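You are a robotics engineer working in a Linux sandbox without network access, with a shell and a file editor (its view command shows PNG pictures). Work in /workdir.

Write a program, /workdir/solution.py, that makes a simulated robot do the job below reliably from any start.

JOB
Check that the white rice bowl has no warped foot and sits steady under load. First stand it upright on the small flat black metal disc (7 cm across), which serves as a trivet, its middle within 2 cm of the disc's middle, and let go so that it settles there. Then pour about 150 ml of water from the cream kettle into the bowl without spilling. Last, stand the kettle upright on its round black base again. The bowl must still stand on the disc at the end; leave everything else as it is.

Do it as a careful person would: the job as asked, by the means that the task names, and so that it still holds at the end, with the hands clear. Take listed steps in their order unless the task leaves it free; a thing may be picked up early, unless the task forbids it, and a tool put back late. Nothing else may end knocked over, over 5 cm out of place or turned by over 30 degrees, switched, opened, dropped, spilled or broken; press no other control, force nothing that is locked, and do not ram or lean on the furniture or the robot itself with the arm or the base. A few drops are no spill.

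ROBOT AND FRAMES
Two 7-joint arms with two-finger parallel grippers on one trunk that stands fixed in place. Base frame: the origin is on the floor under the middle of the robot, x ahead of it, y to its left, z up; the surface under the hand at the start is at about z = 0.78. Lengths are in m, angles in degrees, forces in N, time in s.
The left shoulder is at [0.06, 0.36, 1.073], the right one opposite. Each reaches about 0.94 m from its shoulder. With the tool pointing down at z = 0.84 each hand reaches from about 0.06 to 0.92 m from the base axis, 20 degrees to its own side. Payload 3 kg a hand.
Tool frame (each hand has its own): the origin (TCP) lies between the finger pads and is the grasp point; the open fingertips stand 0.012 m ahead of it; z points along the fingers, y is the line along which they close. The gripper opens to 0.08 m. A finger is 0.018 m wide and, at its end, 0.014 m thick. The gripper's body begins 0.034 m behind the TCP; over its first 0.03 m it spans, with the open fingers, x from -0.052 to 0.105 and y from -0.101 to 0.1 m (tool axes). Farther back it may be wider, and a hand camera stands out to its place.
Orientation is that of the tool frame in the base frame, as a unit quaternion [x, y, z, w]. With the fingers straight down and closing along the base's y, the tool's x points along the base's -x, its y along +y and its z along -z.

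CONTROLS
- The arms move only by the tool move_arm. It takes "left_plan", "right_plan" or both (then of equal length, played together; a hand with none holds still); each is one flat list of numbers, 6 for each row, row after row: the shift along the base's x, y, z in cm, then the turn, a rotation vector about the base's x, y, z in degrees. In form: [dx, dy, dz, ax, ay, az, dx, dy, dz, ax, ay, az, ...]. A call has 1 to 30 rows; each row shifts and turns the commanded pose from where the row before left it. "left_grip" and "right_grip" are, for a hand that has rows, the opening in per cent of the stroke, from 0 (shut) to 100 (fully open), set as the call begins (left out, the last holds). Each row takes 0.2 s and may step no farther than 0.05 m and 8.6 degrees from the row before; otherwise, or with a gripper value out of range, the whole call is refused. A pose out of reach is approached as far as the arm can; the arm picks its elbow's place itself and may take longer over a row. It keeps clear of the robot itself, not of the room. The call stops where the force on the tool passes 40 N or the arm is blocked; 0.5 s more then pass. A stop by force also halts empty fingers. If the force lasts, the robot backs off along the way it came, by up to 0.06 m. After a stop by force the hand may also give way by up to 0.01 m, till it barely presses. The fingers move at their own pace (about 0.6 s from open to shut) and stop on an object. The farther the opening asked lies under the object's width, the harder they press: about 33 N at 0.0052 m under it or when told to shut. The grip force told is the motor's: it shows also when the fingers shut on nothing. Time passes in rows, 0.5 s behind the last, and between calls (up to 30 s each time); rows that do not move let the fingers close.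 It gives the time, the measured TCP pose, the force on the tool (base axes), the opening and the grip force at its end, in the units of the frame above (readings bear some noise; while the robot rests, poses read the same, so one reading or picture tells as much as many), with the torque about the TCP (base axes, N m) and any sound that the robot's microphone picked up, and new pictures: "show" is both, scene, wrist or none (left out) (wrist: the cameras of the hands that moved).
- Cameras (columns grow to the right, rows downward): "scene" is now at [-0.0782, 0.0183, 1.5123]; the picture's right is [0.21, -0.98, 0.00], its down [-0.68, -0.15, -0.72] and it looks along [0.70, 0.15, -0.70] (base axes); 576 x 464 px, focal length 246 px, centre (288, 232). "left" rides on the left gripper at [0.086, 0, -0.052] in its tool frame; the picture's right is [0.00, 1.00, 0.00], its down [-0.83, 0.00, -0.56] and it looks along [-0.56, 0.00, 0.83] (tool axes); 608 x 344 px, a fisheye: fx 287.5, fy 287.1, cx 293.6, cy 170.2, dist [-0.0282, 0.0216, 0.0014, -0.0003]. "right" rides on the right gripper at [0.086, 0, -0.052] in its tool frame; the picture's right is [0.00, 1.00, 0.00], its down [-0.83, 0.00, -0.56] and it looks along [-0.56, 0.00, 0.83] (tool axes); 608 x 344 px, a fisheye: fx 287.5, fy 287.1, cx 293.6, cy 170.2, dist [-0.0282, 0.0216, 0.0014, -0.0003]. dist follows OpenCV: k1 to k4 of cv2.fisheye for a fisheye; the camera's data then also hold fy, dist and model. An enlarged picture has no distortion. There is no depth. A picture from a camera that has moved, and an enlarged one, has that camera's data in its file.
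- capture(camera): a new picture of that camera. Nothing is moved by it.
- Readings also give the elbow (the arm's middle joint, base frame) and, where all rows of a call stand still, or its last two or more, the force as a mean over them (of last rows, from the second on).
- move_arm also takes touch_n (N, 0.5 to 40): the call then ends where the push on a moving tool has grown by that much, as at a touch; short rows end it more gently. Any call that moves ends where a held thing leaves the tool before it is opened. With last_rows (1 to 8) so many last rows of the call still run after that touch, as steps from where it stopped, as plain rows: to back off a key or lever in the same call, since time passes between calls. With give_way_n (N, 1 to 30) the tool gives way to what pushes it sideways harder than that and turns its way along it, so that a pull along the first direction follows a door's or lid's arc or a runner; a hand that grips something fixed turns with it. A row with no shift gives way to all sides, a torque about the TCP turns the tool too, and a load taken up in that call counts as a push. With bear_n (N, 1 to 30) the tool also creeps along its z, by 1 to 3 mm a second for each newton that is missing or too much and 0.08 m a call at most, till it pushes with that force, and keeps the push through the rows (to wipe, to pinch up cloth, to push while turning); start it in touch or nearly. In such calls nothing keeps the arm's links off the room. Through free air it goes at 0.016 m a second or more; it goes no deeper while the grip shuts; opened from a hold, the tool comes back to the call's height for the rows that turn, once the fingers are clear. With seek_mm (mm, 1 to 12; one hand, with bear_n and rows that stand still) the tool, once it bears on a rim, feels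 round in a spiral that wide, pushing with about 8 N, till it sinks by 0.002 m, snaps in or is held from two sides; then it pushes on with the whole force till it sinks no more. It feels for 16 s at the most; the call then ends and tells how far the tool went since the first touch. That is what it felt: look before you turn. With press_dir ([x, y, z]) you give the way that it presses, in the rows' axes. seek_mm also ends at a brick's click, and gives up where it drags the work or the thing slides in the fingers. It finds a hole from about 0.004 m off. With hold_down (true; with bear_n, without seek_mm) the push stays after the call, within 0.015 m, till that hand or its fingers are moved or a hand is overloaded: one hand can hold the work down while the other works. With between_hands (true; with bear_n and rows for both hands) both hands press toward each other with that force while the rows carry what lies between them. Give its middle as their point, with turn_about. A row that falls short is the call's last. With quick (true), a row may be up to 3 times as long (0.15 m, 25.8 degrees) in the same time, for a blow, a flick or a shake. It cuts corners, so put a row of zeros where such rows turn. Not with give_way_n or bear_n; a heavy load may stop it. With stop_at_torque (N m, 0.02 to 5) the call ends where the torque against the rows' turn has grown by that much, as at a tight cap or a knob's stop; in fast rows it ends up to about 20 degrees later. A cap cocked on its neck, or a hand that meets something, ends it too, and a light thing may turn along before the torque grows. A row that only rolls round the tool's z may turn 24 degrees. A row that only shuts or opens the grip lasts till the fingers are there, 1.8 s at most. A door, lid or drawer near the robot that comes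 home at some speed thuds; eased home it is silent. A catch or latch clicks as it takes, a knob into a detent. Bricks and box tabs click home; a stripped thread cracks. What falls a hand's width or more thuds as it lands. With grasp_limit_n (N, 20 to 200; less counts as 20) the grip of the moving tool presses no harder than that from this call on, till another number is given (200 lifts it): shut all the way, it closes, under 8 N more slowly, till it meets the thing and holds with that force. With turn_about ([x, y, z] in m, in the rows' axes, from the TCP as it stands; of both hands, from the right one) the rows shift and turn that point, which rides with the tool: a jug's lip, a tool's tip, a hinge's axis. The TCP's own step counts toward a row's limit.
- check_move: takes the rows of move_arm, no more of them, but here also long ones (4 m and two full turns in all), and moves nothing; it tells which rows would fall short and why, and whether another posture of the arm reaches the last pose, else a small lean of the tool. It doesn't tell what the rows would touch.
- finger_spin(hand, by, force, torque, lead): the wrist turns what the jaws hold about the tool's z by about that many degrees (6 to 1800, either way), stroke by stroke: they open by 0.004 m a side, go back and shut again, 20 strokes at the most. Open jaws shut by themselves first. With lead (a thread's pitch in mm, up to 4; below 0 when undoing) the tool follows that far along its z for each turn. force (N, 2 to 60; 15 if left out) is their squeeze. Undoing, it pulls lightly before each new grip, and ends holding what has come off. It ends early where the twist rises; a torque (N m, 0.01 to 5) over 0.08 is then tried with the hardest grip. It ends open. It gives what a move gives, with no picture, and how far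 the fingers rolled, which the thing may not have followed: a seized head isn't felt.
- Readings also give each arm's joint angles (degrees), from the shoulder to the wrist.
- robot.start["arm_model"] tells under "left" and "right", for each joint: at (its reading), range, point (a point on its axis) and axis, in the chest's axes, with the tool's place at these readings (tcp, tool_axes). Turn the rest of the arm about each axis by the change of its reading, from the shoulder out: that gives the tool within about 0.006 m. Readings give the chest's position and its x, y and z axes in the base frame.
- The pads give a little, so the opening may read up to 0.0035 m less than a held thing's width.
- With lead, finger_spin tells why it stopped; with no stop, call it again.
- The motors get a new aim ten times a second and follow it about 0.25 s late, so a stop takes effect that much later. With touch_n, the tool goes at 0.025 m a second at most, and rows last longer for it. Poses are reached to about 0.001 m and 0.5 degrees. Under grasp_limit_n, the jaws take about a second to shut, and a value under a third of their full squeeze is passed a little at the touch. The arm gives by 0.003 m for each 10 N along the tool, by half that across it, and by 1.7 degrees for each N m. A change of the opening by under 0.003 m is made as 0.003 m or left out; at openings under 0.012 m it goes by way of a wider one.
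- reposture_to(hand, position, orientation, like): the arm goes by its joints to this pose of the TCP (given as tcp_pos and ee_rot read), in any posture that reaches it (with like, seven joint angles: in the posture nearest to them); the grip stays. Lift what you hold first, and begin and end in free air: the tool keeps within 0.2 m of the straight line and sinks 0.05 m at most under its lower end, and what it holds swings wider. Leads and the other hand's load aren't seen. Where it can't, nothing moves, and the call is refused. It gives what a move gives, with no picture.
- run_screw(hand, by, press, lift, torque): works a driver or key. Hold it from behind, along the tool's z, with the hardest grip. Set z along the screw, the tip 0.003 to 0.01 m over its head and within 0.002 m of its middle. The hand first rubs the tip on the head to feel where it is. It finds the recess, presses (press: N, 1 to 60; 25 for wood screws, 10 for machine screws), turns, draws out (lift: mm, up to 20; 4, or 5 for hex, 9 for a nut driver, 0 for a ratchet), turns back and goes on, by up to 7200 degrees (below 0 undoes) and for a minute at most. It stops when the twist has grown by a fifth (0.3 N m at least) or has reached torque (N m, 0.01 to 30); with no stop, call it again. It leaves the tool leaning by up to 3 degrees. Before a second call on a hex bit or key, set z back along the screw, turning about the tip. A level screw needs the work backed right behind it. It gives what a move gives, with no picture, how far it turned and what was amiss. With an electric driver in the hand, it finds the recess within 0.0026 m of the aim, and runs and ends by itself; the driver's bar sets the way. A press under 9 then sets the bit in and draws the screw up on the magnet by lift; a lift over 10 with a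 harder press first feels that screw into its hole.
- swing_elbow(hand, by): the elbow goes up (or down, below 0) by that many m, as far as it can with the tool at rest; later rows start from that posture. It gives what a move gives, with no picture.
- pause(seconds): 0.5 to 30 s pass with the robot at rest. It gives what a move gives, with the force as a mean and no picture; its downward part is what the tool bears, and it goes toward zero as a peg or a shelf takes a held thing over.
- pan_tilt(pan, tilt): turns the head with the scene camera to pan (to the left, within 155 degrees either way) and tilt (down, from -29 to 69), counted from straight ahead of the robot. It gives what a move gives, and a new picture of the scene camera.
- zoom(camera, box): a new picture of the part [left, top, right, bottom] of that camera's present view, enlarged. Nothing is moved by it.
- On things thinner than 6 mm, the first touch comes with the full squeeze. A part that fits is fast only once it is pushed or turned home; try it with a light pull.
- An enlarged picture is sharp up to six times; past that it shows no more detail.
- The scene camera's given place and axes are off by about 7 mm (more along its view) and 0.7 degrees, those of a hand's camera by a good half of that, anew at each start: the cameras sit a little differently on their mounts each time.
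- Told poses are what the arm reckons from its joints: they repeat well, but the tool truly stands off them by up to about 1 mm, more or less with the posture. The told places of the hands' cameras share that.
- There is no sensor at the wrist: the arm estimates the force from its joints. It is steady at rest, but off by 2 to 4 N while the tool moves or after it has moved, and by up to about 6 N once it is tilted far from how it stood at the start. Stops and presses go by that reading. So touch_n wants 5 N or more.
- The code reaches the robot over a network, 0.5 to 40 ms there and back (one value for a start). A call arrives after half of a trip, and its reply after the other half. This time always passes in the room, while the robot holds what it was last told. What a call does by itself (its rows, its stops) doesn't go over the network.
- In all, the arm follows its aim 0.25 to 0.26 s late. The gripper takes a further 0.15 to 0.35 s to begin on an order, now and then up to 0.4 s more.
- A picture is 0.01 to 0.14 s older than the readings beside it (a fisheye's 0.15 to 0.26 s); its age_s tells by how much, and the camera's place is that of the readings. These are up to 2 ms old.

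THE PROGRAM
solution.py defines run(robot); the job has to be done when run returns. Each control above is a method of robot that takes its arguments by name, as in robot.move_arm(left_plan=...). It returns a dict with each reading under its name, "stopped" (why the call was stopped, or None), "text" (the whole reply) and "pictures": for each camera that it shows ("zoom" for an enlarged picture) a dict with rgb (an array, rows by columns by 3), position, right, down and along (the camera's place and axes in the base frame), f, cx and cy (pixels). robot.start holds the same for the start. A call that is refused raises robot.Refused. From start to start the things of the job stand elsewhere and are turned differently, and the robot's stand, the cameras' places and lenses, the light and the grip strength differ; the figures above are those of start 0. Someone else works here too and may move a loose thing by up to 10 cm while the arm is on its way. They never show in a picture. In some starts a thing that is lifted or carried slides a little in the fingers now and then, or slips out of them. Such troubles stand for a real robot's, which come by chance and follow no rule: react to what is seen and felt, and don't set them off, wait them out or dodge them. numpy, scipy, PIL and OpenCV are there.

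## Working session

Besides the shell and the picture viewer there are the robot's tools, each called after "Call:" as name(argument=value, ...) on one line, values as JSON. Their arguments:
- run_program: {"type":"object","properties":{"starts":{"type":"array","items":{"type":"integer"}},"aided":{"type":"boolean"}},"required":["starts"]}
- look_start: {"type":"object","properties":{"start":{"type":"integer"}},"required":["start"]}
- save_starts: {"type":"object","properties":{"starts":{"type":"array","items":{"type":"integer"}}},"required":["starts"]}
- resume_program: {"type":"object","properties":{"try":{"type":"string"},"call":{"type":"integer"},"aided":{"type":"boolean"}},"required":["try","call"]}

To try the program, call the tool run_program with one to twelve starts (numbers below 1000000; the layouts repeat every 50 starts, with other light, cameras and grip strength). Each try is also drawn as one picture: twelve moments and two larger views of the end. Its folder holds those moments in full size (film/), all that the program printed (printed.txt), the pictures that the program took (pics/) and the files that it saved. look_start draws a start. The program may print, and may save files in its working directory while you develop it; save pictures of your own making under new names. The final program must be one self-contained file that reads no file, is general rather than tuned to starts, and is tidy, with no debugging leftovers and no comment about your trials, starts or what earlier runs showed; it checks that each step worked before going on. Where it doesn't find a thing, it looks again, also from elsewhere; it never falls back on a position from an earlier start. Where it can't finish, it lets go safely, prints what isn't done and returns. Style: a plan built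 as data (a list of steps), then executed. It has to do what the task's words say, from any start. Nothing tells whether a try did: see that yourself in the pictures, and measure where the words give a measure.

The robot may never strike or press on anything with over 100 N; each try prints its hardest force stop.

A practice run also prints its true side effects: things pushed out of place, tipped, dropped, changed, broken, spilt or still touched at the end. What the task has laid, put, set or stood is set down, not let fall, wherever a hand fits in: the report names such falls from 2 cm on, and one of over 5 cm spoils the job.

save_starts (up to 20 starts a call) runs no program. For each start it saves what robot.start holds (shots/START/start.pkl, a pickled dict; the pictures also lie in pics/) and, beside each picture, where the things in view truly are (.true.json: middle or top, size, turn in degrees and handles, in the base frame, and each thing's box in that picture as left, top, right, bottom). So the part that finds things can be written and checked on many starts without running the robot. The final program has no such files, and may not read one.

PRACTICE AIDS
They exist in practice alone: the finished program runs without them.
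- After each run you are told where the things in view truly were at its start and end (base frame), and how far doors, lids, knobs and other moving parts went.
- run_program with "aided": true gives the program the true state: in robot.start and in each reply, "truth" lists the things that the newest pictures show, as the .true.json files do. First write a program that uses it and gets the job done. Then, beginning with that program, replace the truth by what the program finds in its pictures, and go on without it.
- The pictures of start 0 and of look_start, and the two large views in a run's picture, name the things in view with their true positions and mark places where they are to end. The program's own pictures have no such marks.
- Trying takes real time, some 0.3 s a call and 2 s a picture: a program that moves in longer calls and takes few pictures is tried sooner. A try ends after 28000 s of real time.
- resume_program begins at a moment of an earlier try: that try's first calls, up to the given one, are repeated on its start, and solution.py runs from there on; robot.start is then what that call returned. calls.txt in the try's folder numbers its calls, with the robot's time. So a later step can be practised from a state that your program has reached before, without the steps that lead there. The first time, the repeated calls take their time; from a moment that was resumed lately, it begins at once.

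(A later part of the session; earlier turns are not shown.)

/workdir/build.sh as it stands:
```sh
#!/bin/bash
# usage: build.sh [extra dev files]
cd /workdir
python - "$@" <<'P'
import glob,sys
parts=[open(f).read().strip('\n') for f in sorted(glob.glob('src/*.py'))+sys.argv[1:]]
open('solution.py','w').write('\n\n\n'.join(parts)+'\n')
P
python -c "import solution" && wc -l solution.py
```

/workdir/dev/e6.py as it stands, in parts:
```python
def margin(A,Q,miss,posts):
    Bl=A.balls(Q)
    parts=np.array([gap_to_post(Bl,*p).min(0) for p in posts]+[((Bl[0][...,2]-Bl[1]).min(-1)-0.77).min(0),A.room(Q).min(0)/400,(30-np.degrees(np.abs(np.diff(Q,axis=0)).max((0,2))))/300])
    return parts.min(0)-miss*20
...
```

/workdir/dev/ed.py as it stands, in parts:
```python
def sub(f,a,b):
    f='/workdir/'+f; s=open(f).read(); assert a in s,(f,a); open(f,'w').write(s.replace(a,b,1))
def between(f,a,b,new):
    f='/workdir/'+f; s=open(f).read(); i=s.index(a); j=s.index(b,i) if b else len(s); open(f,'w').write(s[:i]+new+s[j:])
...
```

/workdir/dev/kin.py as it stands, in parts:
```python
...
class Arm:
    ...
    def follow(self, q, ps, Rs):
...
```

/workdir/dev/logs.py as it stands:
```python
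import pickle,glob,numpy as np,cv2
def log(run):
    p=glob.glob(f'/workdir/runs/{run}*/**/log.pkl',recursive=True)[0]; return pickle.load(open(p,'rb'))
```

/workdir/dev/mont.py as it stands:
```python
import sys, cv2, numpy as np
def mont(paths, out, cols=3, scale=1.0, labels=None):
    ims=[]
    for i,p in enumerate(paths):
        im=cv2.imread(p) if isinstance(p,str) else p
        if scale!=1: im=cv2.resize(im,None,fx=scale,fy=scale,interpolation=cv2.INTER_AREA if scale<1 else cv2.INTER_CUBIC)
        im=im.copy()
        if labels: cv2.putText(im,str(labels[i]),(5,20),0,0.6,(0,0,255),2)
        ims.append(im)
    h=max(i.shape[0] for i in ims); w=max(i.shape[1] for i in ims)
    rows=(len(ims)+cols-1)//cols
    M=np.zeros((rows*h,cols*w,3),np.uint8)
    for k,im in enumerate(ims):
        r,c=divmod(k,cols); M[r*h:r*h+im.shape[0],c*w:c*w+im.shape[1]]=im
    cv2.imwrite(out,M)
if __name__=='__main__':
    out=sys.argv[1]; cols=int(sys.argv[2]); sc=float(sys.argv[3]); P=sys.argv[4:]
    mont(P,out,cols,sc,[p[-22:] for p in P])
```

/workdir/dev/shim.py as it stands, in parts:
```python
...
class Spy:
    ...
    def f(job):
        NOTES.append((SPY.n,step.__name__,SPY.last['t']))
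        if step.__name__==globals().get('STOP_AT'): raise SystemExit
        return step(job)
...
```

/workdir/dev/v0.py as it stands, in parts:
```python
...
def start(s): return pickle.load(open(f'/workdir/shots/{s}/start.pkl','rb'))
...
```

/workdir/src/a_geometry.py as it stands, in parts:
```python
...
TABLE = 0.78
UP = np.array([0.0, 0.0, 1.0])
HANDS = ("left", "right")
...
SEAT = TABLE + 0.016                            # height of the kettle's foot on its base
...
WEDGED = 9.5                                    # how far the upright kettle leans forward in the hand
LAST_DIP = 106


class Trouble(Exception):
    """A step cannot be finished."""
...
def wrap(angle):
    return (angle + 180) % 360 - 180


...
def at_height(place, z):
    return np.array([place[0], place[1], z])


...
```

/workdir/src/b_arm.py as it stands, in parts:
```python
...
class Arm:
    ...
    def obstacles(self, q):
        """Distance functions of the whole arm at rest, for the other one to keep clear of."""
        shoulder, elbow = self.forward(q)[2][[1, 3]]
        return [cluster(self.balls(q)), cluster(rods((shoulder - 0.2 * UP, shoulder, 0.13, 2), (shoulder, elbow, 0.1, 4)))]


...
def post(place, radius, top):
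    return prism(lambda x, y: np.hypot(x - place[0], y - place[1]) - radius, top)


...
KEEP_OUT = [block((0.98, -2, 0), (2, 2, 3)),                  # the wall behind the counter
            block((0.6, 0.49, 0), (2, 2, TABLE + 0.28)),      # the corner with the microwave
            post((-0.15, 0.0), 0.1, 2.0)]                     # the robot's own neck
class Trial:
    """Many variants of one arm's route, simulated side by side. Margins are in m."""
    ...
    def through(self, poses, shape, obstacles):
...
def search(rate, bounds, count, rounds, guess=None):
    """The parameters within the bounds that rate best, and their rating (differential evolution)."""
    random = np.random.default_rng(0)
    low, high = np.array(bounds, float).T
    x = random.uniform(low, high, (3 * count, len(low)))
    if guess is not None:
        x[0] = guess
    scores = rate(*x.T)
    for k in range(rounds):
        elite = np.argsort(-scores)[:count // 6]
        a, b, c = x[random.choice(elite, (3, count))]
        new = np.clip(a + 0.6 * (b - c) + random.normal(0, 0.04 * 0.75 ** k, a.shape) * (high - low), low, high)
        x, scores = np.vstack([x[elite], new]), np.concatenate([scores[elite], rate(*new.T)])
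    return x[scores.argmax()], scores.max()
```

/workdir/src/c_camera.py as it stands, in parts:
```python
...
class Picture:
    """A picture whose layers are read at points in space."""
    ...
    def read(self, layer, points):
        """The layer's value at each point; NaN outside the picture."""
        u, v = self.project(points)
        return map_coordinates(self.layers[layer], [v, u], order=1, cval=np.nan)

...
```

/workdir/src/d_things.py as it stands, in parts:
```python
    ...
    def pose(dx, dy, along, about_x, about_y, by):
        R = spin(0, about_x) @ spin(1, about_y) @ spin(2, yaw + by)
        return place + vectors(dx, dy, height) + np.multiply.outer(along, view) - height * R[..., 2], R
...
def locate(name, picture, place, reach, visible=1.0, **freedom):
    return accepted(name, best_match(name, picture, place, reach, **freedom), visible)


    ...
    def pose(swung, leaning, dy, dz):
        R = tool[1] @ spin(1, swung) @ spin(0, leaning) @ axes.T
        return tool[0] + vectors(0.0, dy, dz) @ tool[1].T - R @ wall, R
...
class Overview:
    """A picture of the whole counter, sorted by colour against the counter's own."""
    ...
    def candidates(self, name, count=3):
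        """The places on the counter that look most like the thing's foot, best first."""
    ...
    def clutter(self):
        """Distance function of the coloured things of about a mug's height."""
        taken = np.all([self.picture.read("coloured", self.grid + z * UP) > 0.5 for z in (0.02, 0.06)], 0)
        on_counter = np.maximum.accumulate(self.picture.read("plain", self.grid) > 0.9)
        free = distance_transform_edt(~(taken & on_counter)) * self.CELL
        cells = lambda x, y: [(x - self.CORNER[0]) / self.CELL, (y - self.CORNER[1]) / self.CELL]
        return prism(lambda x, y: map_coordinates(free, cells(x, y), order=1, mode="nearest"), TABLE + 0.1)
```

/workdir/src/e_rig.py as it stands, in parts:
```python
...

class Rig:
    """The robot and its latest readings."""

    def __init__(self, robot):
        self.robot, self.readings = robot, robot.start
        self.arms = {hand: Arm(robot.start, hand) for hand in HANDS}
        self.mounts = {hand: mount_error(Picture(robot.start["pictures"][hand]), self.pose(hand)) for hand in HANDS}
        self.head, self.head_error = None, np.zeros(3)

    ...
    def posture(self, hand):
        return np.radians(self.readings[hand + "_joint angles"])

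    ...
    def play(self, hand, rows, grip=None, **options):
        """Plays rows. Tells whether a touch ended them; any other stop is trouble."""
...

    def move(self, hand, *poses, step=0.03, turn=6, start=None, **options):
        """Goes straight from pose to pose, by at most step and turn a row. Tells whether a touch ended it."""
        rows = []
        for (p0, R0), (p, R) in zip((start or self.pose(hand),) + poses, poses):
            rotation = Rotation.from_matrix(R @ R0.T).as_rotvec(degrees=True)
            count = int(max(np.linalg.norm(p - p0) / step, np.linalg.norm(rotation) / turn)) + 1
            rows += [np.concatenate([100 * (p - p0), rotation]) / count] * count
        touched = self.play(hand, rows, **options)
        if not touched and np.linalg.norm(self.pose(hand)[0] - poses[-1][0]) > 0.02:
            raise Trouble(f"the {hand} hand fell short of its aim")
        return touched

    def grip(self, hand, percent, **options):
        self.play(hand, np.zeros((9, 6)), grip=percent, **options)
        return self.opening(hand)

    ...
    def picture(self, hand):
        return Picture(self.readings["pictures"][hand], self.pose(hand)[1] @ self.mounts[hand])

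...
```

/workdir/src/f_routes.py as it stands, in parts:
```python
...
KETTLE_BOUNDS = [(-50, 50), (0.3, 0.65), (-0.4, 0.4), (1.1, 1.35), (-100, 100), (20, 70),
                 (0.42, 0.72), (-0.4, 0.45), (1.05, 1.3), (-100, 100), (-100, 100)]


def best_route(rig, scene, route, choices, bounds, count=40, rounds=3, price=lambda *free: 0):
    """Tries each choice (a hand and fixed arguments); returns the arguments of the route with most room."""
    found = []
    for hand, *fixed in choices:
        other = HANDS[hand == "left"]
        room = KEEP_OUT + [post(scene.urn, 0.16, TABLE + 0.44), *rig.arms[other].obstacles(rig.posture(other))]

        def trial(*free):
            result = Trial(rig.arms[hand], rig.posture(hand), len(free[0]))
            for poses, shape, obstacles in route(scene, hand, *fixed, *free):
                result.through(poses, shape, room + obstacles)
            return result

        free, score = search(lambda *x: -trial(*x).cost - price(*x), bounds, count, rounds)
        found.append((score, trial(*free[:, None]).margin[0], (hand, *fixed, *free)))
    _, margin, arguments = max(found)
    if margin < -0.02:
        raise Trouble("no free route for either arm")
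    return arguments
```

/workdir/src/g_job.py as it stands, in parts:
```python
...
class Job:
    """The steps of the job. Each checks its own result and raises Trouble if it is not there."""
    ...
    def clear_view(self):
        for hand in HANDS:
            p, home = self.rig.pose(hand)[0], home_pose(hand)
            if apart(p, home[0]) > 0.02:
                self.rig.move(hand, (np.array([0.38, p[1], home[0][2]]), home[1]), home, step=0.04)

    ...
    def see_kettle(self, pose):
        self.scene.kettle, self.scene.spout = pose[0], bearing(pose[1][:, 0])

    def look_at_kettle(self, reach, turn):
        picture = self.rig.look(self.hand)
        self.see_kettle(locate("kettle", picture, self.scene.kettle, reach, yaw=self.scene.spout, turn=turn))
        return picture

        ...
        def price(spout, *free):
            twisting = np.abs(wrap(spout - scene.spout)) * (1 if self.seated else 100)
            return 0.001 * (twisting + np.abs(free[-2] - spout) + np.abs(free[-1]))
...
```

```bash
cd /workdir; for f in dev/shim.py dev/x3.py dev/x2.py dev/rep.py dev/plan3.py dev/ed.py dev/an.py dev/w1.py; do echo "#### $f"; cat $f; done
```

```text
#### dev/shim.py
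# ---- development shim: logs pictures, fits and truth
import pickle, sys, time
class Spy:
    def __init__(s, robot): s.r=robot; s.n=0; s.start=robot.start; s.Refused=robot.Refused; s.T={}; s.last=robot.start; s.log=[]; s.job=None; s.free={'rice bowl':1,'kettle':1}; s.note(robot.start)
    def note(s, rep):
        if 'left_tcp_pos' in rep: s.last=rep
        if s.job and s.job.load: s.free[{'bowl':'rice bowl','kettle':'kettle'}[s.job.load]]=0
        for t in rep.get('truth') or []:
            if 'centre' not in t or t['name']=='mug': continue
            n=t['name']; old=s.T.get(n)
            if old and n in ('rice bowl','burner cap','kettle base','sponge') and s.free.get(n,1) and np.linalg.norm(np.subtract(t['centre'],old['centre']))>0.006:
                print('MOVED',n,old['centre'],t['centre'],'call',s.n,'t',s.last['t'],np.round([np.linalg.norm(np.subtract(s.last[h+'_tcp_pos'],t['centre'])) for h in HANDS],2))
            if n=='rice bowl' and s.job and s.job.load!='bowl': s.free[n]=1
            s.T[n]=t
    def __getattr__(s, name):
        def call(**k):
            rep=getattr(s.r,name)(**k); s.n+=1
            s.note(rep)
            if rep.get('sound'): print('SOUND',s.n,rep['sound'])
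            if rep.get('stopped') and 'as was asked' not in rep['stopped']: print('STOP',s.n,rep['stopped'])
            return rep
        return call
def record(tag,pic,**k):
    if not hasattr(pic,'rec'): pic.rec=dict(pic.data); pic.rec['rgb']=np.asarray(pic.data['rgb'])
    f=sys._getframe(2); names=[]
    while f: names.append(f.f_code.co_name); f=f.f_back
    line='/'.join(n for n in names[::-1] if hasattr(Job,n))
    SPY.log.append(dict(tag=tag,line=line,pic=pic.rec,eye=pic.eye,axes=pic.axes,T=dict(SPY.T),call=SPY.n,rd={k:v for k,v in SPY.last.items() if k not in('pictures','truth','text','arm_model')},**k))
_fit=fit
def fit(picture,model,pose,spans,*a):
    r=_fit(picture,model,pose,spans,*a)
    if model is not pads_model: record(model.__name__[:-6],picture,result=r,guess=pose(*np.zeros(len(spans))),spans=list(spans))
    return r
_water=water_in
def water_in(picture,bowl):
    v=None
    try: v=_water(picture,bowl); return v
    finally: record('water',picture,result=v,guess=bowl)
_best=best_route
def best_route(rig,scene,route,*a,**k):
    r=_best(rig,scene,route,*a,**k); NOTES.append((SPY.n,route.__name__,r[0],np.round(r[1:],2).tolist())); return r
NOTES=[]
_init=Job.__init__
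def _new(self,robot): _init(self,robot); SPY.job=self
Job.__init__=_new
def _timed(name,step):
    def f(job):
        NOTES.append((SPY.n,step.__name__,SPY.last['t']))
        if step.__name__==globals().get('STOP_AT'): raise SystemExit
        return step(job)
    return f
PLAN=[(n,_timed(n,s),w) for n,s,w in PLAN]
_run=run
def run(robot):
    global SPY
    SPY=Spy(robot)
    try: _run(SPY)
    except SystemExit: pass
    finally:
        pickle.dump(dict(log=SPY.log,notes=NOTES,start={k:v for k,v in robot.start.items()}),open('log.pkl','wb')); print('end t',SPY.last['t'],'calls',SPY.n)
#### dev/x3.py
_let=Job.let_go
TRIES=[0]
def _once(job):
    _let(job); TRIES[0]+=1
    if TRIES[0]>=2: raise SystemExit
Job.let_go=_once
#### dev/x2.py
STOP_AT="turn_kettle"
#### dev/rep.py
exec(open('/workdir/dev/an.py').read())
for pat in sys.argv[1:]:
    E=fits(pat)
    for run in sorted({e['run'] for e in E}):
        print(run,log(run)['notes']); W=[]; last=None
        for e in [e for e in E if e['run']==run]:
            if e['tag']=='water':
                h=min(HANDS,key=lambda h:e['rd'][h+'_tcp_pos'][2]); R=tool(e['rd'],h)[1]
                W.append('%.0fs d%.0f/%d %s'%(e['rd']['t'],np.degrees(np.arctan2(-R[2,2],R[2,0])),e['T']['kettle']['tilt'] if e['T'] else 0,'None' if e['result'] is None else '%.0f'%e['result']))
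            elif 'pour_to' in e['line']: W.append('(%.0f q%.2f)'%(tilt(e['result'][1]),e['result'][2]))
            elif 'find' not in e['line'] and 'pour_to' not in e['line'] and 'q' in e: print(show(e))
        print(' '.join(w+(' |' if w[0]!='(' else '') for w in W))
#### dev/plan3.py
import sys,pickle,time,types; sys.path.insert(0,'/workdir/dev')
src=''.join(open('/workdir/src/'+f).read()+'\n\n' for f in ('a_geometry.py','b_arm.py','c_camera.py','f_routes.py'))
exec(src.replace("    _, margin, arguments = max(found)","    _, margin, arguments = max(found); print(' ',*['%s%.0f'%(f[2][0][0],1000*f[1]) for f in found],arguments[0][0],np.round([arguments[i] for i in(1,-2,-1)]).tolist(),end='')"))
from layouts import layout
def scene_of(s):
    st=pickle.load(open(f'/workdir/shots/{s}/start.pkl','rb')); L=layout(s)
    arms={h:Arm(st,h) for h in HANDS}; q={}
    for h in HANDS:
        q0=np.radians(st[h+'_joint angles'])[None]; hp=home_pose(h)
        q0=arms[h].glide(q0,(np.array([0.38,st[h+'_tcp_pos'][1],1.28]),hp[1]))[0][-1]; q[h]=arms[h].glide(q0,hp)[0][-1,0]
    rig=types.SimpleNamespace(arms=arms,posture=lambda h:q[h])
    mug=L['T'].get('mug'); mugs=[post(mug['centre'],0.055,0.875)] if mug else []
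    mugs.append(block((0.83,L['K'][1]+0.2,0),(2,2,0.875))); mugs.append(post(L['off']+[0.43,0.72],0.11,0.85))
    return rig,L,types.SimpleNamespace(bowl=at_height(L['D'],TABLE+0.016),disc=at_height(L['D'],TABLE),kettle=L['K'],spout=90,urn=L['U'],eye=np.array(st['pictures']['scene']['position']),clutter=lambda p:np.min([m(p) for m in mugs],0))
def visible(rig,sc,a):
    arm=rig.arms[a[0]]; q=rig.posture(a[0])[None]; out=[]
    for poses,shape,_ in kettle_route(sc,*a):
        for pose in poses:
            q=arm.glide(q,pose)[0][-1]; c,r=arm.balls(q,shape); c=c[0]
            pts=sc.bowl+ring(0.052,0.038,36); v=unit(sc.eye-pts); far=(pts-sc.bowl)[:,:2]@unit((sc.bowl-sc.eye)[:2])>-0.02
            d=np.linalg.norm(np.cross(c[None]-pts[:,None],v[:,None]),axis=-1)
            out.append(((d>r).all(1))[far].mean())
    return np.round(out[-4:],1).tolist()
if __name__=='__main__':
  for s in map(int,sys.argv[1:]):
    rig,L,sc=scene_of(s); t0=time.time()
    print(s,L['D'][:2].round(2),L['K'][:2].round(2),end='')
    try:
        a=best_route(rig,sc,kettle_route,[(h,) for h in HANDS],KETTLE_BOUNDS,160,12,lambda spout,*f:0.001*(abs(wrap(spout-90))+abs(f[-2]-spout)+abs(f[-1])))
        print('',visible(rig,sc,a),end='')
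    except Trouble as e: print('TROUBLE',e,end='')
    print(' %.0fs'%(time.time()-t0),flush=True)
#### dev/ed.py
def sub(f,a,b):
    f='/workdir/'+f; s=open(f).read(); assert a in s,(f,a); open(f,'w').write(s.replace(a,b,1))
def between(f,a,b,new):
    f='/workdir/'+f; s=open(f).read(); i=s.index(a); j=s.index(b,i) if b else len(s); open(f,'w').write(s[:i]+new+s[j:])
A,B,C,D,E,F,G='src/a_geometry.py src/b_arm.py src/c_camera.py src/d_things.py src/e_rig.py src/f_routes.py src/g_job.py'.split()
#### dev/an.py
exec(open('/workdir/dev/v0.py').read())
import os
MODELS=lambda t:globals()[t+'_model']
def fits(pattern):
    out=[]
    for d in sorted(glob.glob(f'/workdir/runs/{pattern}*')):
        name=os.path.basename(d)
        try: G=log(name)
        except Exception: continue
        cache={}
        for i,e in enumerate(G['log']):
            if 'axes' not in e: continue
            k=id(e['pic'])
            if k not in cache:
                P=Picture(e['pic']); P.eye=e['eye']; P.axes=e['axes']; cache[k]=P
            e['P']=cache[k]; e['run']=name; e['i']=i; e['hand']=e['pic'].get('model')=='fisheye'; T=e['T']; out.append(e)
            if e['tag']=='water' or not T: continue
            p,R,e['q']=e['result']; n={'bowl':'rice bowl','disc':'burner cap','base':'kettle base','kettle':'kettle'}[e['tag']]
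            if n not in T: e['err']=np.full(3,np.nan); e['tilt']=-1; continue
            t=T[n]; c=np.array(t['centre']); e['tilt']=t['tilt']; e['true']=c
            if e['tag']=='bowl': e['err']=p+R@(0.0315*UP)-c
            elif e['tag']=='kettle': e['err']=p+R@BAR-np.array(t['handles'][0]); e['dyaw']=wrap(bearing(R[:,0])-t['yaw']-180); e['true']=np.array(t['handles'][0])-0.125*heading(t['yaw'])-0.113*UP
            else: e['err']=(p-c)*(1,1,0)
    return out
def show(e): return '%s %2d %-24s %-6s %s n%d q%.2f err %-16s tilt %4.1f/%d%s'%(e['run'][:3]+e['run'][9:].rjust(4),e['i'],e['line'][-24:],e['tag'],'H' if e['hand'] else 'z',np.count_nonzero(e['spans']),e['q'],' '.join('%4.0f'%x for x in e['err']*1000),tilt(e['result'][1]),e['tilt'],' yaw %.1f'%e['dyaw'] if 'dyaw' in e else '')
def sheet(E,cols=4,w=460,h=300,crop=False):
    mont([fitsq(overlay(e['P'],MODELS(e['tag']),*e['result'][:2],2,crop),w,h) for e in E],'/tmp/m.png',cols,labels=['%s %d %.2f'%(e['run'][9:],e['i'],e['q']) for e in E])
#### dev/w1.py
exec(open('/workdir/dev/w0.py').read())
exec(open('/workdir/dev/an.py').read())
_s=search; LAST={}
def search(*a,**k):
    r=_s(*a,**k); LAST['r']=r; return r
def draw(P,b,lab):
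    w=water_in(P,b); (r,dx,dy),q=LAST['r']; axis=b[1][:,2]; rim=b[0]+BOWL_HEIGHT*axis
    c=rim+0.035*(axis-UP)+np.array([dx,dy,0])-np.interp(r,*POOL[:2])*axis
    u,v=P.project(b[0]+0.05*UP); h=0.075*P.data['f']/np.linalg.norm(b[0]-P.eye); s=300/h
    M=np.array([[s,0,300-s*u],[0,s,300-s*v]]); im=cv2.warpAffine(np.ascontiguousarray(np.asarray(P.data['rgb'])[:,:,::-1]),M,(600,600),flags=cv2.INTER_CUBIC)
    for pts,col in ((c+ring(r,0,50),(0,0,255)),(b[0]+ring(0.0652,0.062,50)@b[1].T,(0,200,0))):
        for a,bb in zip(*P.project(pts)): cv2.circle(im,(int(round(s*(a-u)+300)),int(round(s*(bb-v)+300))),1,col,-1)
    return im,'%s %.0f r%.1f d%.1f,%.1f q%.2f'%(lab,w,r*1000,dx*1000,dy*1000,q)
```

```bash
cd /workdir; grep -l check_move dev/*.py runs/*/calls.txt | head; grep -h -i -A3 "check" runs/*/printed.txt | head -30; cat runs/024*/printed.txt | head -30; ls runs
```

```text
dev/e2.py
runs/003_start0/calls.txt
runs/005_start0/calls.txt
Could not pour 150 ml into the bowl: the kettle is not where it should be.
Could not carry the kettle to the bowl: the right hand fell short of its aim.
end t 302.7 calls 144
003_start0
004_start0
005_start0
006_start0
006_start3
007_start0
007_start3
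008_start25
009_start3
010_start3
011_start3
012_start3
013_start3
014_start3
015_start3
016_start3
017_start3
018_start50
018_start54
019_start54
020_start54
022_start101
022_start107
022_start109
022_start114
022_start115
022_start119
022_start121
022_start138
023_start103
024_start133
025_start126
```

```bash
cd /workdir; export OMP_NUM_THREADS=1; python dev/rep.py 024 | cut -c1-700; cat dev/v0.py dev/layouts.py
```

```text
024_start133 [(0, 'clear_view', 0.0), (2, 'survey', 7.2), (6, 'pick_bowl', 8.3), (6, 'bowl_route', 'right', [90.0, -15.06, -48.11, 0.04]), (13, 'place_bowl', 27.9), (25, 'survey', 48.0), (28, 'turn_kettle', 49.3), (29, 'kettle_route', 'right', [-41.71, 0.46, -0.33, 1.32, -41.67, 39.15, 0.46, 0.18, 1.3, -40.09, -38.26]), (29, 'twist_route', 'right', [-138.35, -21.26, 70.53]), (50, 'lift_kettle', 111.5), (62, 'carry_kettle', 145.2), (65, 'pour', 156.4), (116, 'clear_view', 223.7), (116, 'survey', 223.7), (119, 'turn_kettle', 224.7), (120, 'kettle_route', 'right', [-41.95, 0.47, 0.04, 1.16, -87.88, 23.73, 0.37, 0.3, 1.05, -28.84, -49.58]), (120, 'lift_kettle', 224.7), (132, 'carry_kettle', 266.
024 133  8 pick_bowl                bowl   H n2 q0.42 err    1    2   -1   tilt  0.0/0
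024 133  9 pick_bowl                bowl   H n5 q0.42 err   -0    2    2   tilt  0.6/0
024 133 10 place_bowl               disc   H n2 q0.55 err    1    0   -0   tilt  0.0/0
024 133 11 place_bowl/over_disc     bowl   H n4 q0.29 err   -5    1    3   tilt  2.0/2
024 133 12 place_bowl/over_disc     bowl   H n4 q0.35 err   -5    0    4   tilt  0.4/1
024 133 13 place_bowl               bowl   H n5 q0.58 err   -1    1    3   tilt  2.0/3
024 133 14 place_bowl               bowl   z n5 q0.60 err   -2    3    6   tilt  2.9/3
024 133 15 survey/bowl_stands       bowl   z n5 q0.62 err   -3    2    6   tilt  3.0/3
024 133 22 turn_kettle              bowl   z n5 q0.62 err   -2    2    5   tilt  3.0/3
024 133 23 tle/twist/look_at_kettle kettle H n2 q0.67 err    1   -1    0   tilt  0.0/0 yaw 0.0
024 133 24 tle/twist/look_at_kettle kettle H n2 q0.66 err   -0    1    0   tilt  0.0/0 yaw 0.0
024 133 25 turn_kettle              kettle z n4 q0.57 err    4    1   -2   tilt  0.0/0 yaw 0.5
024 133 26 lift_kettle              base   z n3 q0.43 err  -11    6    0   tilt  0.0/0
024 133 27 ft_kettle/look_at_kettle kettle H n3 q0.60 err    2    2    0   tilt  0.0/0 yaw -0.3
024 133 28 ft_kettle/look_at_kettle kettle H n3 q0.68 err    2    1    0   tilt  0.0/0 yaw 0.4
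024 133 29 lift_kettle              base   H n2 q0.40 err   -1    3    0   tilt  0.0/0
024 133 30 lift_kettle/kettle_foot  kettle H n6 q0.56 err    1    1    2   tilt  1.9/2 yaw 0.3
024 133 31 carry_kettle/kettle_foot kettle H n6 q0.50 err   -6    7   -3   tilt 23.7/28 yaw -0.3
024 133 32 carry_kettle/tip         kettle H n3 q0.46 err    1   -2    2   tilt 44.4/44 yaw 0.6
024 133 33 pour/tip                 kettle H n3 q0.47 err    1   -1    1   tilt 55.4/55 yaw 1.2
024 133 34 pour/follow_bowl         bowl   z n2 q0.37 err   -2    2    5   tilt  3.0/3
024 133 71 lower_kettle/kettle_foot kettle H n6 q0.51 err    1    0    3   tilt 10.9/10 yaw 0.4
024 133 72 lower_kettle/kettle_foot kettle H n6 q0.60 err    1    2    4   tilt  0.5/1 yaw 0.4
024 133 73 survey/bowl_stands       bowl   z n5 q0.62 err   -2    2    5   tilt  2.8/3
024 133 80 turn_kettle              bowl   z n5 q0.62 err   -2    2    5   tilt  2.9/3
024 133 81 lift_kettle              base   z n3 q0.43 err  -10    6    0   tilt  0.0/0
024 133 82 ft_kettle/look_at_kettle kettle H n3 q0.60 err    0    1    0   tilt  0.0/0 yaw 0.5
024 133 83 ft_kettle/look_at_kettle kettle H n3 q0.67 err    1    1    0   tilt  0.0/0 yaw -0.3
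024 133 84 lift_kettle              base   H n2 q0.41 err   -1    3    0   tilt  0.0/0
024 133 85 lift_kettle/kettle_foot  kettle H n6 q0.57 err    0    2    0   tilt  6.8/5 yaw 0.3
024 133 86 lower_kettle/kettle_foot kettle H n6 q0.57 err   -1    2   -0   tilt  2.9/5 yaw 0.7
024 133 87 lower_kettle/kettle_foot kettle H n6 q0.57 err    1    2    4   tilt  4.3/5 yaw 0.4
(58 q0.46) 160s d49/57 0 | (61 q0.46) 161s d52/60 0 | (62 q0.46) 163s d55/63 0 | (65 q0.47) 164s d57/66 0 | (65 q0.49) 166s d60/67 0 | (67 q0.54) 167s d63/66 0 | (67 q0.50) 168s d66/66 0 | (66 q0.48) 170s d69/66 0 | (69 q0.51) 171s d72/69 0 | (72 q0.48) 173s d75/71 0 | (75 q0.50) 174s d78/74 0 | (77 q0.49) 175s d81/76 0 | (76 q0.43) 177s d84/77 25 | 178s d84/76 38 | (78 q0.43) 179s d85/75 44 | (79 q0.43) 180s d86/74 44 | (77 q0.32) 181s d88/77 50 | (80 q0.32) 182s d91/75 55 | (80 q0.26)
import sys,pickle,glob,time; sys.path.insert(0,'/workdir/dev')
exec('\n\n'.join(open(f).read() for f in sorted(glob.glob('/workdir/src/*.py'))))
from layouts import layout
from mont import mont
from logs import log
np.set_printoptions(precision=4,suppress=True,linewidth=200)
def start(s): return pickle.load(open(f'/workdir/shots/{s}/start.pkl','rb'))
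def tool(st,h): return np.array(st[h+'_tcp_pos']),Rotation.from_quat(st[h+'_ee_rot']).as_matrix()
def overlay(pic,model,p,R,scale=2,crop=True):
    im=cv2.resize(np.asarray(pic.data['rgb'])[:,:,::-1],None,fx=scale,fy=scale,interpolation=cv2.INTER_CUBIC); U=[]
    for (pts,n),layer,step in model((pic.eye-p)@R):
        u,v=pic.project(p+pts@R.T)
        for a,b in zip(u,v):
            c=(int(round((a+.5)*scale*16-8)),int(round((b+.5)*scale*16-8))); cv2.circle(im,c,16,(0,0,255) if layer=='bright' else (0,200,0),-1,cv2.LINE_AA,4); U.append((a,b))
    if crop:
        U=np.array(U)*scale; lo=np.maximum(U.min(0)-15,0).astype(int); hi=(U.max(0)+15).astype(int); im=im[lo[1]:hi[1],lo[0]:hi[0]]
    return im
ALL=list(range(40))+list(range(51,90,2))
def entries(run):
    G=log(run); st=G['start']; M={h:mount_error(Picture(st['pictures'][h]),tool(st,h)) for h in HANDS}
    for e in G['log']:
        e['run']=run; e['hand']=None; sh=0
        if e['pic'].get('model')=='fisheye':
            e['hand']=h=min(HANDS,key=lambda h:np.linalg.norm(np.subtract(e['rd'][h+'_tcp_pos'],e['pic']['position']))); e['tool']=tool(e['rd'],h); sh=e['tool'][1]@M[h]
        e['P']=Picture(e['pic'],sh); T=e['T']; k=T['kettle']
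        e['K']=at_height(np.array(k['handles'][0])-0.125*heading(k['yaw']),SEAT); e['spout']=wrap(k['yaw']+180)
        e['B']=np.array(T['rice bowl']['centre']); e['D']=at_height(T['burner cap']['centre'],TABLE)
    return G['log']
def fitsq(im,w=460,h=340):
    s=min(w/im.shape[1],h/im.shape[0]); return cv2.resize(im,None,fx=s,fy=s,interpolation=cv2.INTER_AREA)
import json,numpy as np
def layout(s):
    T={}
    for c in ['scene','left','right']:
        for t in json.load(open(f'/workdir/shots/{s}/pics/000_{c}.true.json'))['things']: T[t['name']]=t
    sp=np.array(T['sponge']['centre'])
    K=np.array(T['kettle']['handles'][0])+[0,0.125,0]; K[2]=0.796
    return dict(K=K,U=sp[:2]+[0.161,-0.26],off=sp[:2]-[0.53,-0.3],B=np.array(T['rice bowl']['centre']),D=np.array(T['burner cap']['centre']),T=T)
```

```bash
cd /workdir; cat dev/e2.py | head -40; grep -n check_move runs/003_start0/calls.txt runs/005_start0/calls.txt | cut -c1-400; grep -n -i -B1 -A3 "reach\|short" runs/003_start0/printed.txt runs/005_start0/printed.txt | cut -c1-600 | head -30; sed -n 131,135p runs/024*/calls.txt | cut -c1-500
```

```text
def run(robot):
    b=Bot(robot); h='right'
    K=np.array(b.T['kettle']['handles'][0])+[0,0.125,0]; K[2]=0.796
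    a=np.radians(25)
    z=np.array([np.cos(a),np.sin(a),0])
    R=frame(z,[0,-1,0])
    g=K+[0,-0.090,0.173]
    print(robot.check_move(right_plan=list(np.sum(b.rows(h,g-z*0.12,R),0)))['text'])
    b.go(h,g-z*0.12+[0,0,0.05],R,show='both'); b.say(h,'pre','kettle')
    b.go(h,g-z*0.08,R,grip=60,show='both'); b.say(h,'pre','kettle')
    b.go(h,g,R,v=0.01,show='both',touch_n=6); b.say(h,'at','kettle')
    b.grip(h,0,show='both'); b.say(h,'shut','kettle')
    for i in range(4):
        b.go(h,b.pose(h)[0]+[0,0,0.015],v=0.005,show='both'); b.say(h,'lift','kettle')
    b.upd(robot.pause(seconds=5)); b.say(h,'pause')
    b.upd(robot.capture(camera='scene')); b.say(h,'pause','kettle')
    robot.zoom(camera='scene',box=[310,130,430,250])
    robot.zoom(camera='right',box=[200,150,400,344])
runs/003_start0/calls.txt:7:7 0.2 s check_move
runs/003_start0/calls.txt:9:9 2.2 s check_move
runs/003_start0/calls.txt:12:12 5.0 s check_move
runs/003_start0/calls.txt:14:14 7.3 s check_move
runs/003_start0/calls.txt:17:17 8.9 s check_move
runs/003_start0/calls.txt:19:19 11.1 s check_move
runs/003_start0/calls.txt:21:21 13.0 s check_move
runs/003_start0/calls.txt:23:23 16.3 s check_move
runs/005_start0/calls.txt:1:1 0.0 s check_move
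runs/003_start0/printed.txt-2-5.46 times; it has an f, cx and cy of its own {'position': array([-0.0782,  0.0183,  1.5123]), 'right': array([ 0.2083, -0.9781,  0.    ]), 'down': array([-0.6835, -0.1456, -0.7152]), 'along': array([ 0.6995,  0.149 , -0.6989]), 'f': 1340.3, 'cx': -148.7, 'cy': 420.3, 'age_s': 0.03, 'rgb': (464, 576, 3)}
runs/003_start0/printed.txt:3:every row is in reach
runs/003_start0/printed.txt-4-t: 2.2
runs/003_start0/printed.txt-5-left_tcp_pos: [0.5146, 0.2627, 1.1784]
runs/003_start0/printed.txt-6-left_ee_rot: [0.0, 1.0, 0.0, 0.0]
--
runs/003_start0/printed.txt-24-head pan, tilt: [12.0, 44.3]
runs/003_start0/printed.txt:25:every row is in reach
runs/003_start0/printed.txt-26-t: 4.9
runs/003_start0/printed.txt-27-left_tcp_pos: [0.5149, 0.2626, 1.1781]
runs/003_start0/printed.txt-28-left_ee_rot: [0.0, 1.0, 0.0, 0.0]
--
runs/003_start0/printed.txt-46-head pan, tilt: [12.0, 44.3]
runs/003_start0/printed.txt:47:every row is in reach
runs/003_start0/printed.txt-48-t: 7.3
runs/003_start0/printed.txt-49-left_tcp_pos: [0.5149, 0.2629, 1.1782]
runs/003_start0/printed.txt-50-left_ee_rot: [0.0, 1.0, 0.0, 0.0]
--
runs/003_start0/printed.txt-68-head pan, tilt: [12.0, 44.3]
runs/003_start0/printed.txt:69:right hand would fall short: row 3, 4, 5 (row 3: the arm is stretched; short by 0.006 m and 1.0 degrees; no clear posture reaches the last pose from here)
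runs/003_start0/printed.txt-70-t: 8.8
runs/003_start0/printed.txt-71-left_tcp_pos: [0.515, 0.2631, 1.178]
runs/003_start0/printed.txt-72-left_ee_rot: [0.0, 1.0, 0.0, 0.0]
--
runs/003_start0/printed.txt-86-right_elbow: [0.3438, -0.263, 1.2021]
runs/003_start0/printed.txt:87:right hand out of reach, approached as far as the arm can: row 3 (row 3: the arm is stretched; short by 0.006 m and 1.0 degrees)
runs/003_start0/printed.txt-88-right joints allow a turn about the tool's z of: [100.0, -230.0]
runs/003_start0/printed.txt-89-chest position: [0.0003, 0.0003, 1.0733]
runs/003_start0/printed.txt-90-chest axes: [[1.0, -0.0001, 0.0], [0.0001, 1.0, -0.0003], [0.0, 0.0003, 1.0]]
runs/003_start0/printed.txt-91-head pan, tilt: [12.0, 44.3]
131 264.1 s move_arm
132 266.2 s move_arm
133 272.5 s move_arm
134 273.2 s move_arm
135 279.5 s move_arm
```

```bash
cd /workdir; cat > /tmp/p.py <<'P'
exec(open('dev/ed.py').read())
sub(A,'LAST_DIP = 106\n','LAST_DIP = 106\nRANDOM = np.random.default_rng(0)\n')
sub(B,'    random = np.random.default_rng(0)\n','')
s=open(B).read().replace('random.uniform','RANDOM.uniform').replace('random.choice','RANDOM.choice').replace('random.normal','RANDOM.normal'); open(B,'w').write(s)
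sub(B,'(shoulder - 0.2 * UP, shoulder, 0.13, 2), (shoulder, elbow, 0.1, 4)','(shoulder - 0.2 * UP, shoulder, 0.1, 2), (shoulder, elbow, 0.08, 4)')
between(E,'    def move(self','    def grip(','''    def move(self, hand, *poses, step=0.03, turn=6, **options):
        """Goes straight from pose to pose, by at most step and turn a row. Tells whether a touch ended it."""
        touched = self.play(hand, rows_through((self.pose(hand), *poses), step, turn), **options)
        if not touched and np.linalg.norm(self.pose(hand)[0] - poses[-1][0]) > 0.02:
            raise Trouble(f"the {hand} hand fell short of its aim")
        return touched

    def reaches(self, hand, poses):
        rows = rows_through((self.pose(hand), *poses), np.inf, np.inf)
        with suppress(self.robot.Refused):
            return "fall short" not in self.robot.check_move(**{hand + "_plan": np.ravel(rows).tolist()})["text"]

''')
sub(E,'class Rig:','''def rows_through(poses, step, turn):
    rows = []
    for (p0, R0), (p, R) in zip(poses, poses[1:]):
        rotation = Rotation.from_matrix(R @ R0.T).as_rotvec(degrees=True)
        count = int(max(np.linalg.norm(p - p0) / step, np.linalg.norm(rotation) / turn)) + 1
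        rows += [np.concatenate([100 * (p - p0), rotation]) / count] * count
    return rows


class Rig:''')
between(F,'def best_route',None,'''def best_route(rig, scene, route, choices, bounds, count=40, rounds=3, price=lambda *free: 0):
    """Tries each choice (a hand and fixed arguments), and again while no route has room to spare.
    Returns the arguments of the best route that the arm can follow."""
    found = []
    for least_margin in (0.01, 0.005, 0, -0.02):
        for hand, *fixed in choices:
            other = HANDS[hand == "left"]
            room = KEEP_OUT + [post(scene.urn, 0.16, TABLE + 0.44), *rig.arms[other].obstacles(rig.posture(other))]

            def trial(*free):
                result = Trial(rig.arms[hand], rig.posture(hand), len(free[0]))
                for poses, shape, obstacles in route(scene, hand, *fixed, *free):
                    result.through(poses, shape, room + obstacles)
                return result

            free, score = search(lambda *x: -trial(*x).cost - price(*x), bounds, count, rounds)
            arguments = (hand, *fixed, *free)
            if rig.reaches(hand, [pose for leg in route(scene, *arguments) for pose in leg[0]]):
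                found.append((score, trial(*free[:, None]).margin[0], arguments))
        if found and max(found)[1] > least_margin:
            return max(found)[2]
    raise Trouble("no free route for either arm")
''')
sub(F,'(0.42, 0.72), (-0.4, 0.45)','(0.36, 0.72), (-0.4, 0.45)')
sub(G,'''self.see_kettle(locate("kettle", picture, self.scene.kettle, reach, yaw=self.scene.spout, turn=turn))''','''self.see_kettle(locate("kettle", picture, self.scene.kettle, reach, 0.6, yaw=self.scene.spout, turn=turn))''')
P
python /tmp/p.py
cat > dev/x4.py <<'P'
def run(robot):
    rig=Rig(robot); job=Job.__new__(Job); job.rig=rig; job.clear_view()
    T={t['name']:t for t in robot.start['truth']}
    r=robot.pan_tilt(pan=5,tilt=45); rig.readings=r; T.update({t['name']:t for t in r['truth']})
    view=Overview(Picture(r['pictures']['scene']))
    K=np.array(T['kettle']['handles'][0])+[0,0.125,0]; K[2]=SEAT
    D=T['burner cap']['centre']
    sc=SimpleNamespace(bowl=at_height(D,TABLE+0.016),disc=at_height(D,TABLE),kettle=K,spout=90,urn=next(view.candidates('urn')),clutter=view.clutter(),eye=view.picture.eye)
    def reaches(hand,poses):
        rows=rows_through((rig.pose(hand),*poses),np.inf,np.inf)
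        try: t=robot.check_move(**{hand+"_plan":np.ravel(rows).tolist()})["text"].split('\n')[0]
        except robot.Refused as e: t='REFUSED fall short '+str(e)
        print(hand,np.round(poses[7][0],2),t[:230]); return 'fall short' not in t
    rig.reaches=reaches
    g=best_route.__globals__; _max=max
    def mx(*a):
        r=_max(*a)
        if len(a)==1 and isinstance(r,tuple): g['LASTM']=[(f[2][0][0],round(f[1]*1000)) for f in a[0]]
        return r
    g['max']=mx
    try:
        a=best_route(rig,sc,kettle_route,[(h,) for h in HANDS],KETTLE_BOUNDS,160,12,lambda spout,*f:0.001*(abs(wrap(spout-90))+abs(f[-2]-spout)+abs(f[-1])))
        print(a[0],np.round(a[1:],2).tolist(),g['LASTM'])
    except Trouble as e: print(e,g.get('LASTM'))
P
./build.sh dev/x4.py
```

```text
1191 solution.py
```

Call:
run_program(starts=[125,121,133,126], aided=true)

```text
start 125: the program ran to its end; ended at 18 s after 5 calls; force stops 0; side effects: none; picture: runs/026_start125/film.png
truly, at the start (base frame, m): rice bowl middle [0.655, -0.087, 0.812], turned -166.0 degrees; burner cap middle [0.465, -0.102, 0.788], turned 49.0 degrees; kettle middle [0.79, -0.329, 0.894], turned -90.0 degrees; urn lid middle [0.691, -0.56, 1.187], turned -90.0 degrees; urn tap lever middle [0.535, -0.56, 0.953], turned to 0.0 degrees (shut 0.0, open 60.0); kettle lid middle [0.791, -0.301, 0.995], turned to -0.0 degrees (shut 0.0, open 82.0); urn heat dial middle [0.582, -0.5, 0.831], turned to 180.0 degrees (shut 180.0, open 0.0); urn middle [0.665, -0.56, 0.975], turned -90.0 degrees; kettle switch middle [0.693, -0.353, 0.818], turned to -0.0 degrees (shut 0.0, open 14.0); sponge middle [0.53, -0.3, 0.795]
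truly, at the end (base frame, m): rice bowl middle [0.655, -0.087, 0.812], turned -166.0 degrees; burner cap middle [0.465, -0.102, 0.788], turned 49.0 degrees; kettle middle [0.79, -0.329, 0.894], turned -90.0 degrees; urn lid middle [0.691, -0.56, 1.187], turned -90.0 degrees; urn tap lever middle [0.535, -0.56, 0.953], turned to 0.0 degrees (shut 0.0, open 60.0); microwave power dial middle [0.59, 0.547, 0.974], turned to 180.0 degrees (shut 0.0, open 180.0)
truly, parts that move: urn tap lever turns from 0 (shut) to 60 (open) degrees: 0 at the start, 0 to 0 on the way, 0 at the end; kettle lid turns from 0 (shut) to 82 (open) degrees: -0 at the start, -0 to -0 on the way, -0 at the end; urn heat dial turns from 180 (shut) to 0 (open) degrees: 180 at the start, 180 to 180 on the way, 180 at the end; kettle switch turns from 0 (shut) to 14 (open) degrees: -0 at the start, -0 to -0 on the way, -0 at the end; microwave power dial turns from 0 (shut) to 180 (open) degrees: 180 at the start, 180 to 180 on the way, 180 at the end
left [0.4  0.27 1.28] every row is in reach
right [ 0.5  -0.23  1.3 ] every row is in reach
left [-50.0, 0.33, 0.28, 1.34, -64.69, 20.1, 0.4, 0.27, 1.28, -84.55, -44.21] [('l', 10), ('r', -10)]

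start 121: the program ran to its end; ended at 39 s after 9 calls; force stops 0; side effects: none; picture: runs/026_start121/film.png
truly, at the start (base frame, m): rice bowl middle [0.638, -0.031, 0.812], turned -56.0 degrees; burner cap middle [0.419, -0.148, 0.788], turned -13.0 degrees; kettle middle [0.79, -0.299, 0.894], turned -90.0 degrees; urn tap lever middle [0.535, -0.56, 0.953], turned to 0.0 degrees (shut 0.0, open 60.0); sponge middle [0.53, -0.3, 0.795]; urn heat dial middle [0.582, -0.5, 0.831], turned to 180.0 degrees (shut 180.0, open 0.0); urn lid middle [0.691, -0.56, 1.187], turned -90.0 degrees; kettle switch middle [0.693, -0.323, 0.818], turned to -0.0 degrees (shut 0.0, open 14.0); tea towel middle [0.371, -0.603, 0.781], its own corners [[0.291, -0.45, 0.782], [0.289, -0.746, 0.781], [0.442, -0.753, 0.781], [0.444, -0.457, 0.782]], 100% lying open; kettle lid middle [0.791, -0.271, 0.995], turned to -0.0 degrees (shut 0.0, open 82.0); urn middle [0.665, -0.56, 0.975], turned -90.0 degrees; tea table right drawer middle [0.416, -0.48, 0.666], slid to 0.0 (shut 0.0, open 0.32)
truly, at the end (base frame, m): rice bowl middle [0.638, -0.031, 0.812], turned -56.0 degrees; burner cap middle [0.419, -0.148, 0.788], turned -13.0 degrees; kettle middle [0.79, -0.299, 0.894], turned -90.0 degrees; urn lid middle [0.691, -0.56, 1.187], turned -90.0 degrees; urn tap lever middle [0.535, -0.56, 0.953], turned to 0.0 degrees (shut 0.0, open 60.0); microwave power dial middle [0.59, 0.547, 0.974], turned to 180.0 degrees (shut 0.0, open 180.0)
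truly, parts that move: urn tap lever turns from 0 (shut) to 60 (open) degrees: 0 at the start, 0 to 0 on the way, 0 at the end; urn heat dial turns from 180 (shut) to 0 (open) degrees: 180 at the start, 180 to 180 on the way, 180 at the end; kettle switch turns from 0 (shut) to 14 (open) degrees: -0 at the start, -0 to -0 on the way, -0 at the end; kettle lid turns from 0 (shut) to 82 (open) degrees: -0 at the start, -0 to -0 on the way, -0 at the end; tea table right drawer slides from 0 (shut) to 320 (open) mm: 0 at the start, 0 to 0 on the way, 0 at the end; microwave power dial turns from 0 (shut) to 180 (open) degrees: 180 at the start, 180 to 180 on the way, 180 at the end
left [0.47 0.1  1.25] every row is in reach
right [ 0.72 -0.12  1.14] every row is in reach
left [ 0.39 -0.4   1.18] every row is in reach
right [0.36 0.1  1.28] every row is in reach
left [0.4  0.21 1.3 ] every row is in reach
right [ 0.57 -0.23  1.29] every row is in reach
right [-38.01, 0.63, -0.09, 1.1, -58.31, 62.83, 0.57, -0.23, 1.29, -45.05, -55.49] [('l', -6), ('r', 2), ('l', 13), ('r', 2), ('l', -26), ('r', 2)]

start 133: the program ran to its end; ended at 20 s after 5 calls; force stops 0; side effects: none; picture: runs/026_start133/film.png
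truly, at the start (base frame, m): rice bowl middle [0.678, 0.018, 0.812], turned -163.0 degrees; burner cap middle [0.503, -0.146, 0.788], turned -138.0 degrees; kettle middle [0.84, -0.311, 0.894], turned -90.0 degrees; urn tap lever middle [0.585, -0.56, 0.953], turned to 0.0 degrees (shut 0.0, open 60.0); sponge middle [0.58, -0.3, 0.795]; kettle lid middle [0.841, -0.283, 0.995], turned to -0.0 degrees (shut 0.0, open 82.0); urn heat dial middle [0.632, -0.5, 0.831], turned to 180.0 degrees (shut 180.0, open 0.0); kettle switch middle [0.743, -0.335, 0.818], turned to -0.0 degrees (shut 0.0, open 14.0); mug middle [0.763, 0.204, 0.828], turned -80.0 degrees; urn middle [0.715, -0.56, 0.975], turned -90.0 degrees; tea towel middle [0.421, -0.603, 0.781], its own corners [[0.341, -0.45, 0.782], [0.339, -0.746, 0.781], [0.492, -0.753, 0.781], [0.494, -0.457, 0.782]], 100% lying open; kettle base middle [0.84, -0.28, 0.791], turned -90.0 degrees; mug middle [0.896, 0.079, 0.828], turned -103.0 degrees
truly, at the end (base frame, m): rice bowl middle [0.678, 0.018, 0.812], turned -163.0 degrees; burner cap middle [0.503, -0.146, 0.788], turned -138.0 degrees; kettle middle [0.84, -0.311, 0.894], turned -90.0 degrees; urn tap lever middle [0.585, -0.56, 0.953], turned to 0.0 degrees (shut 0.0, open 60.0); urn lid middle [0.741, -0.56, 1.187], turned -90.0 degrees; microwave power dial middle [0.64, 0.547, 0.974], turned to 180.0 degrees (shut 0.0, open 180.0)
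truly, parts that move: urn tap lever turns from 0 (shut) to 60 (open) degrees: 0 at the start, 0 to 0 on the way, 0 at the end; kettle lid turns from 0 (shut) to 82 (open) degrees: -0 at the start, -0 to -0 on the way, -0 at the end; urn heat dial turns from 180 (shut) to 0 (open) degrees: 180 at the start, 180 to 180 on the way, 180 at the end; kettle switch turns from 0 (shut) to 14 (open) degrees: -0 at the start, -0 to -0 on the way, -0 at the end; microwave power dial turns from 0 (shut) to 180 (open) degrees: 180 at the start, 180 to 180 on the way, 180 at the end
left [0.68 0.32 1.23] every row is in reach
right [0.64 0.09 1.23] every row is in reach
left [-50.0, 0.3, 0.26, 1.34, -77.98, 60.11, 0.68, 0.32, 1.23, -49.99, -83.36] [('l', 21), ('r', -6)]

start 126: the program ran to its end; ended at 19 s after 5 calls; force stops 0; side effects: none; picture: runs/026_start126/film.png
truly, at the start (base frame, m): rice bowl middle [0.617, 0.167, 0.812], turned 89.0 degrees; burner cap middle [0.379, 0.462, 0.788], turned -54.0 degrees; kettle middle [0.79, -0.117, 0.894], turned -90.0 degrees; kettle lid middle [0.791, -0.089, 0.995], turned to -0.0 degrees (shut 0.0, open 82.0); kettle switch middle [0.693, -0.141, 0.818], turned to -0.0 degrees (shut 0.0, open 14.0); microwave power dial middle [0.59, 0.547, 0.974], turned to 180.0 degrees (shut 0.0, open 180.0); kettle base middle [0.79, -0.086, 0.791], turned -90.0 degrees; microwave timer dial middle [0.59, 0.547, 0.877], turned to -0.0 degrees (shut 0.0, open 300.0); sponge middle [0.53, -0.3, 0.795]; mug middle [0.713, 0.398, 0.828], turned -80.0 degrees; mug middle [0.851, 0.147, 0.828], turned -86.0 degrees
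truly, at the end (base frame, m): rice bowl middle [0.617, 0.167, 0.812], turned 89.0 degrees; burner cap middle [0.379, 0.462, 0.788], turned -54.0 degrees; kettle middle [0.79, -0.117, 0.894], turned -90.0 degrees; urn lid middle [0.691, -0.56, 1.187], turned -90.0 degrees; urn tap lever middle [0.535, -0.56, 0.953], turned to 0.0 degrees (shut 0.0, open 60.0); microwave power dial middle [0.59, 0.547, 0.974], turned to 180.0 degrees (shut 0.0, open 180.0)
truly, parts that move: kettle lid turns from 0 (shut) to 82 (open) degrees: -0 at the start, -0 to -0 on the way, -0 at the end; kettle switch turns from 0 (shut) to 14 (open) degrees: -0 at the start, -0 to -0 on the way, -0 at the end; microwave power dial turns from 0 (shut) to 180 (open) degrees: 180 at the start, 180 to 180 on the way, 180 at the end; microwave timer dial turns from 0 (shut) to 300 (open) degrees: -0 at the start, -0 to -0 on the way, -0 at the end; urn tap lever turns from 0 (shut) to 60 (open) degrees: 0 at the start, 0 to 0 on the way, 0 at the end
left [0.57 0.25 1.2 ] every row is in reach
right [0.42 0.06 1.16] right hand would fall short: row 10, 11, 15 (row 10: the arm would meet the other arm; short by 0.088 m and 14.0 degrees; no clear posture reaches the last pose from here; it does with the tool turned by [30.0, -2.0, -4.0] degrees
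left [0.6, 0.6, 0.3, 1.16, 70.4, 39.0, 0.57, 0.25, 1.2, 84.58, 34.93] [('l', 21)]
```

```bash
cd /workdir; ./build.sh dev/shim.py dev/x3.py
```

```text
1235 solution.py
```

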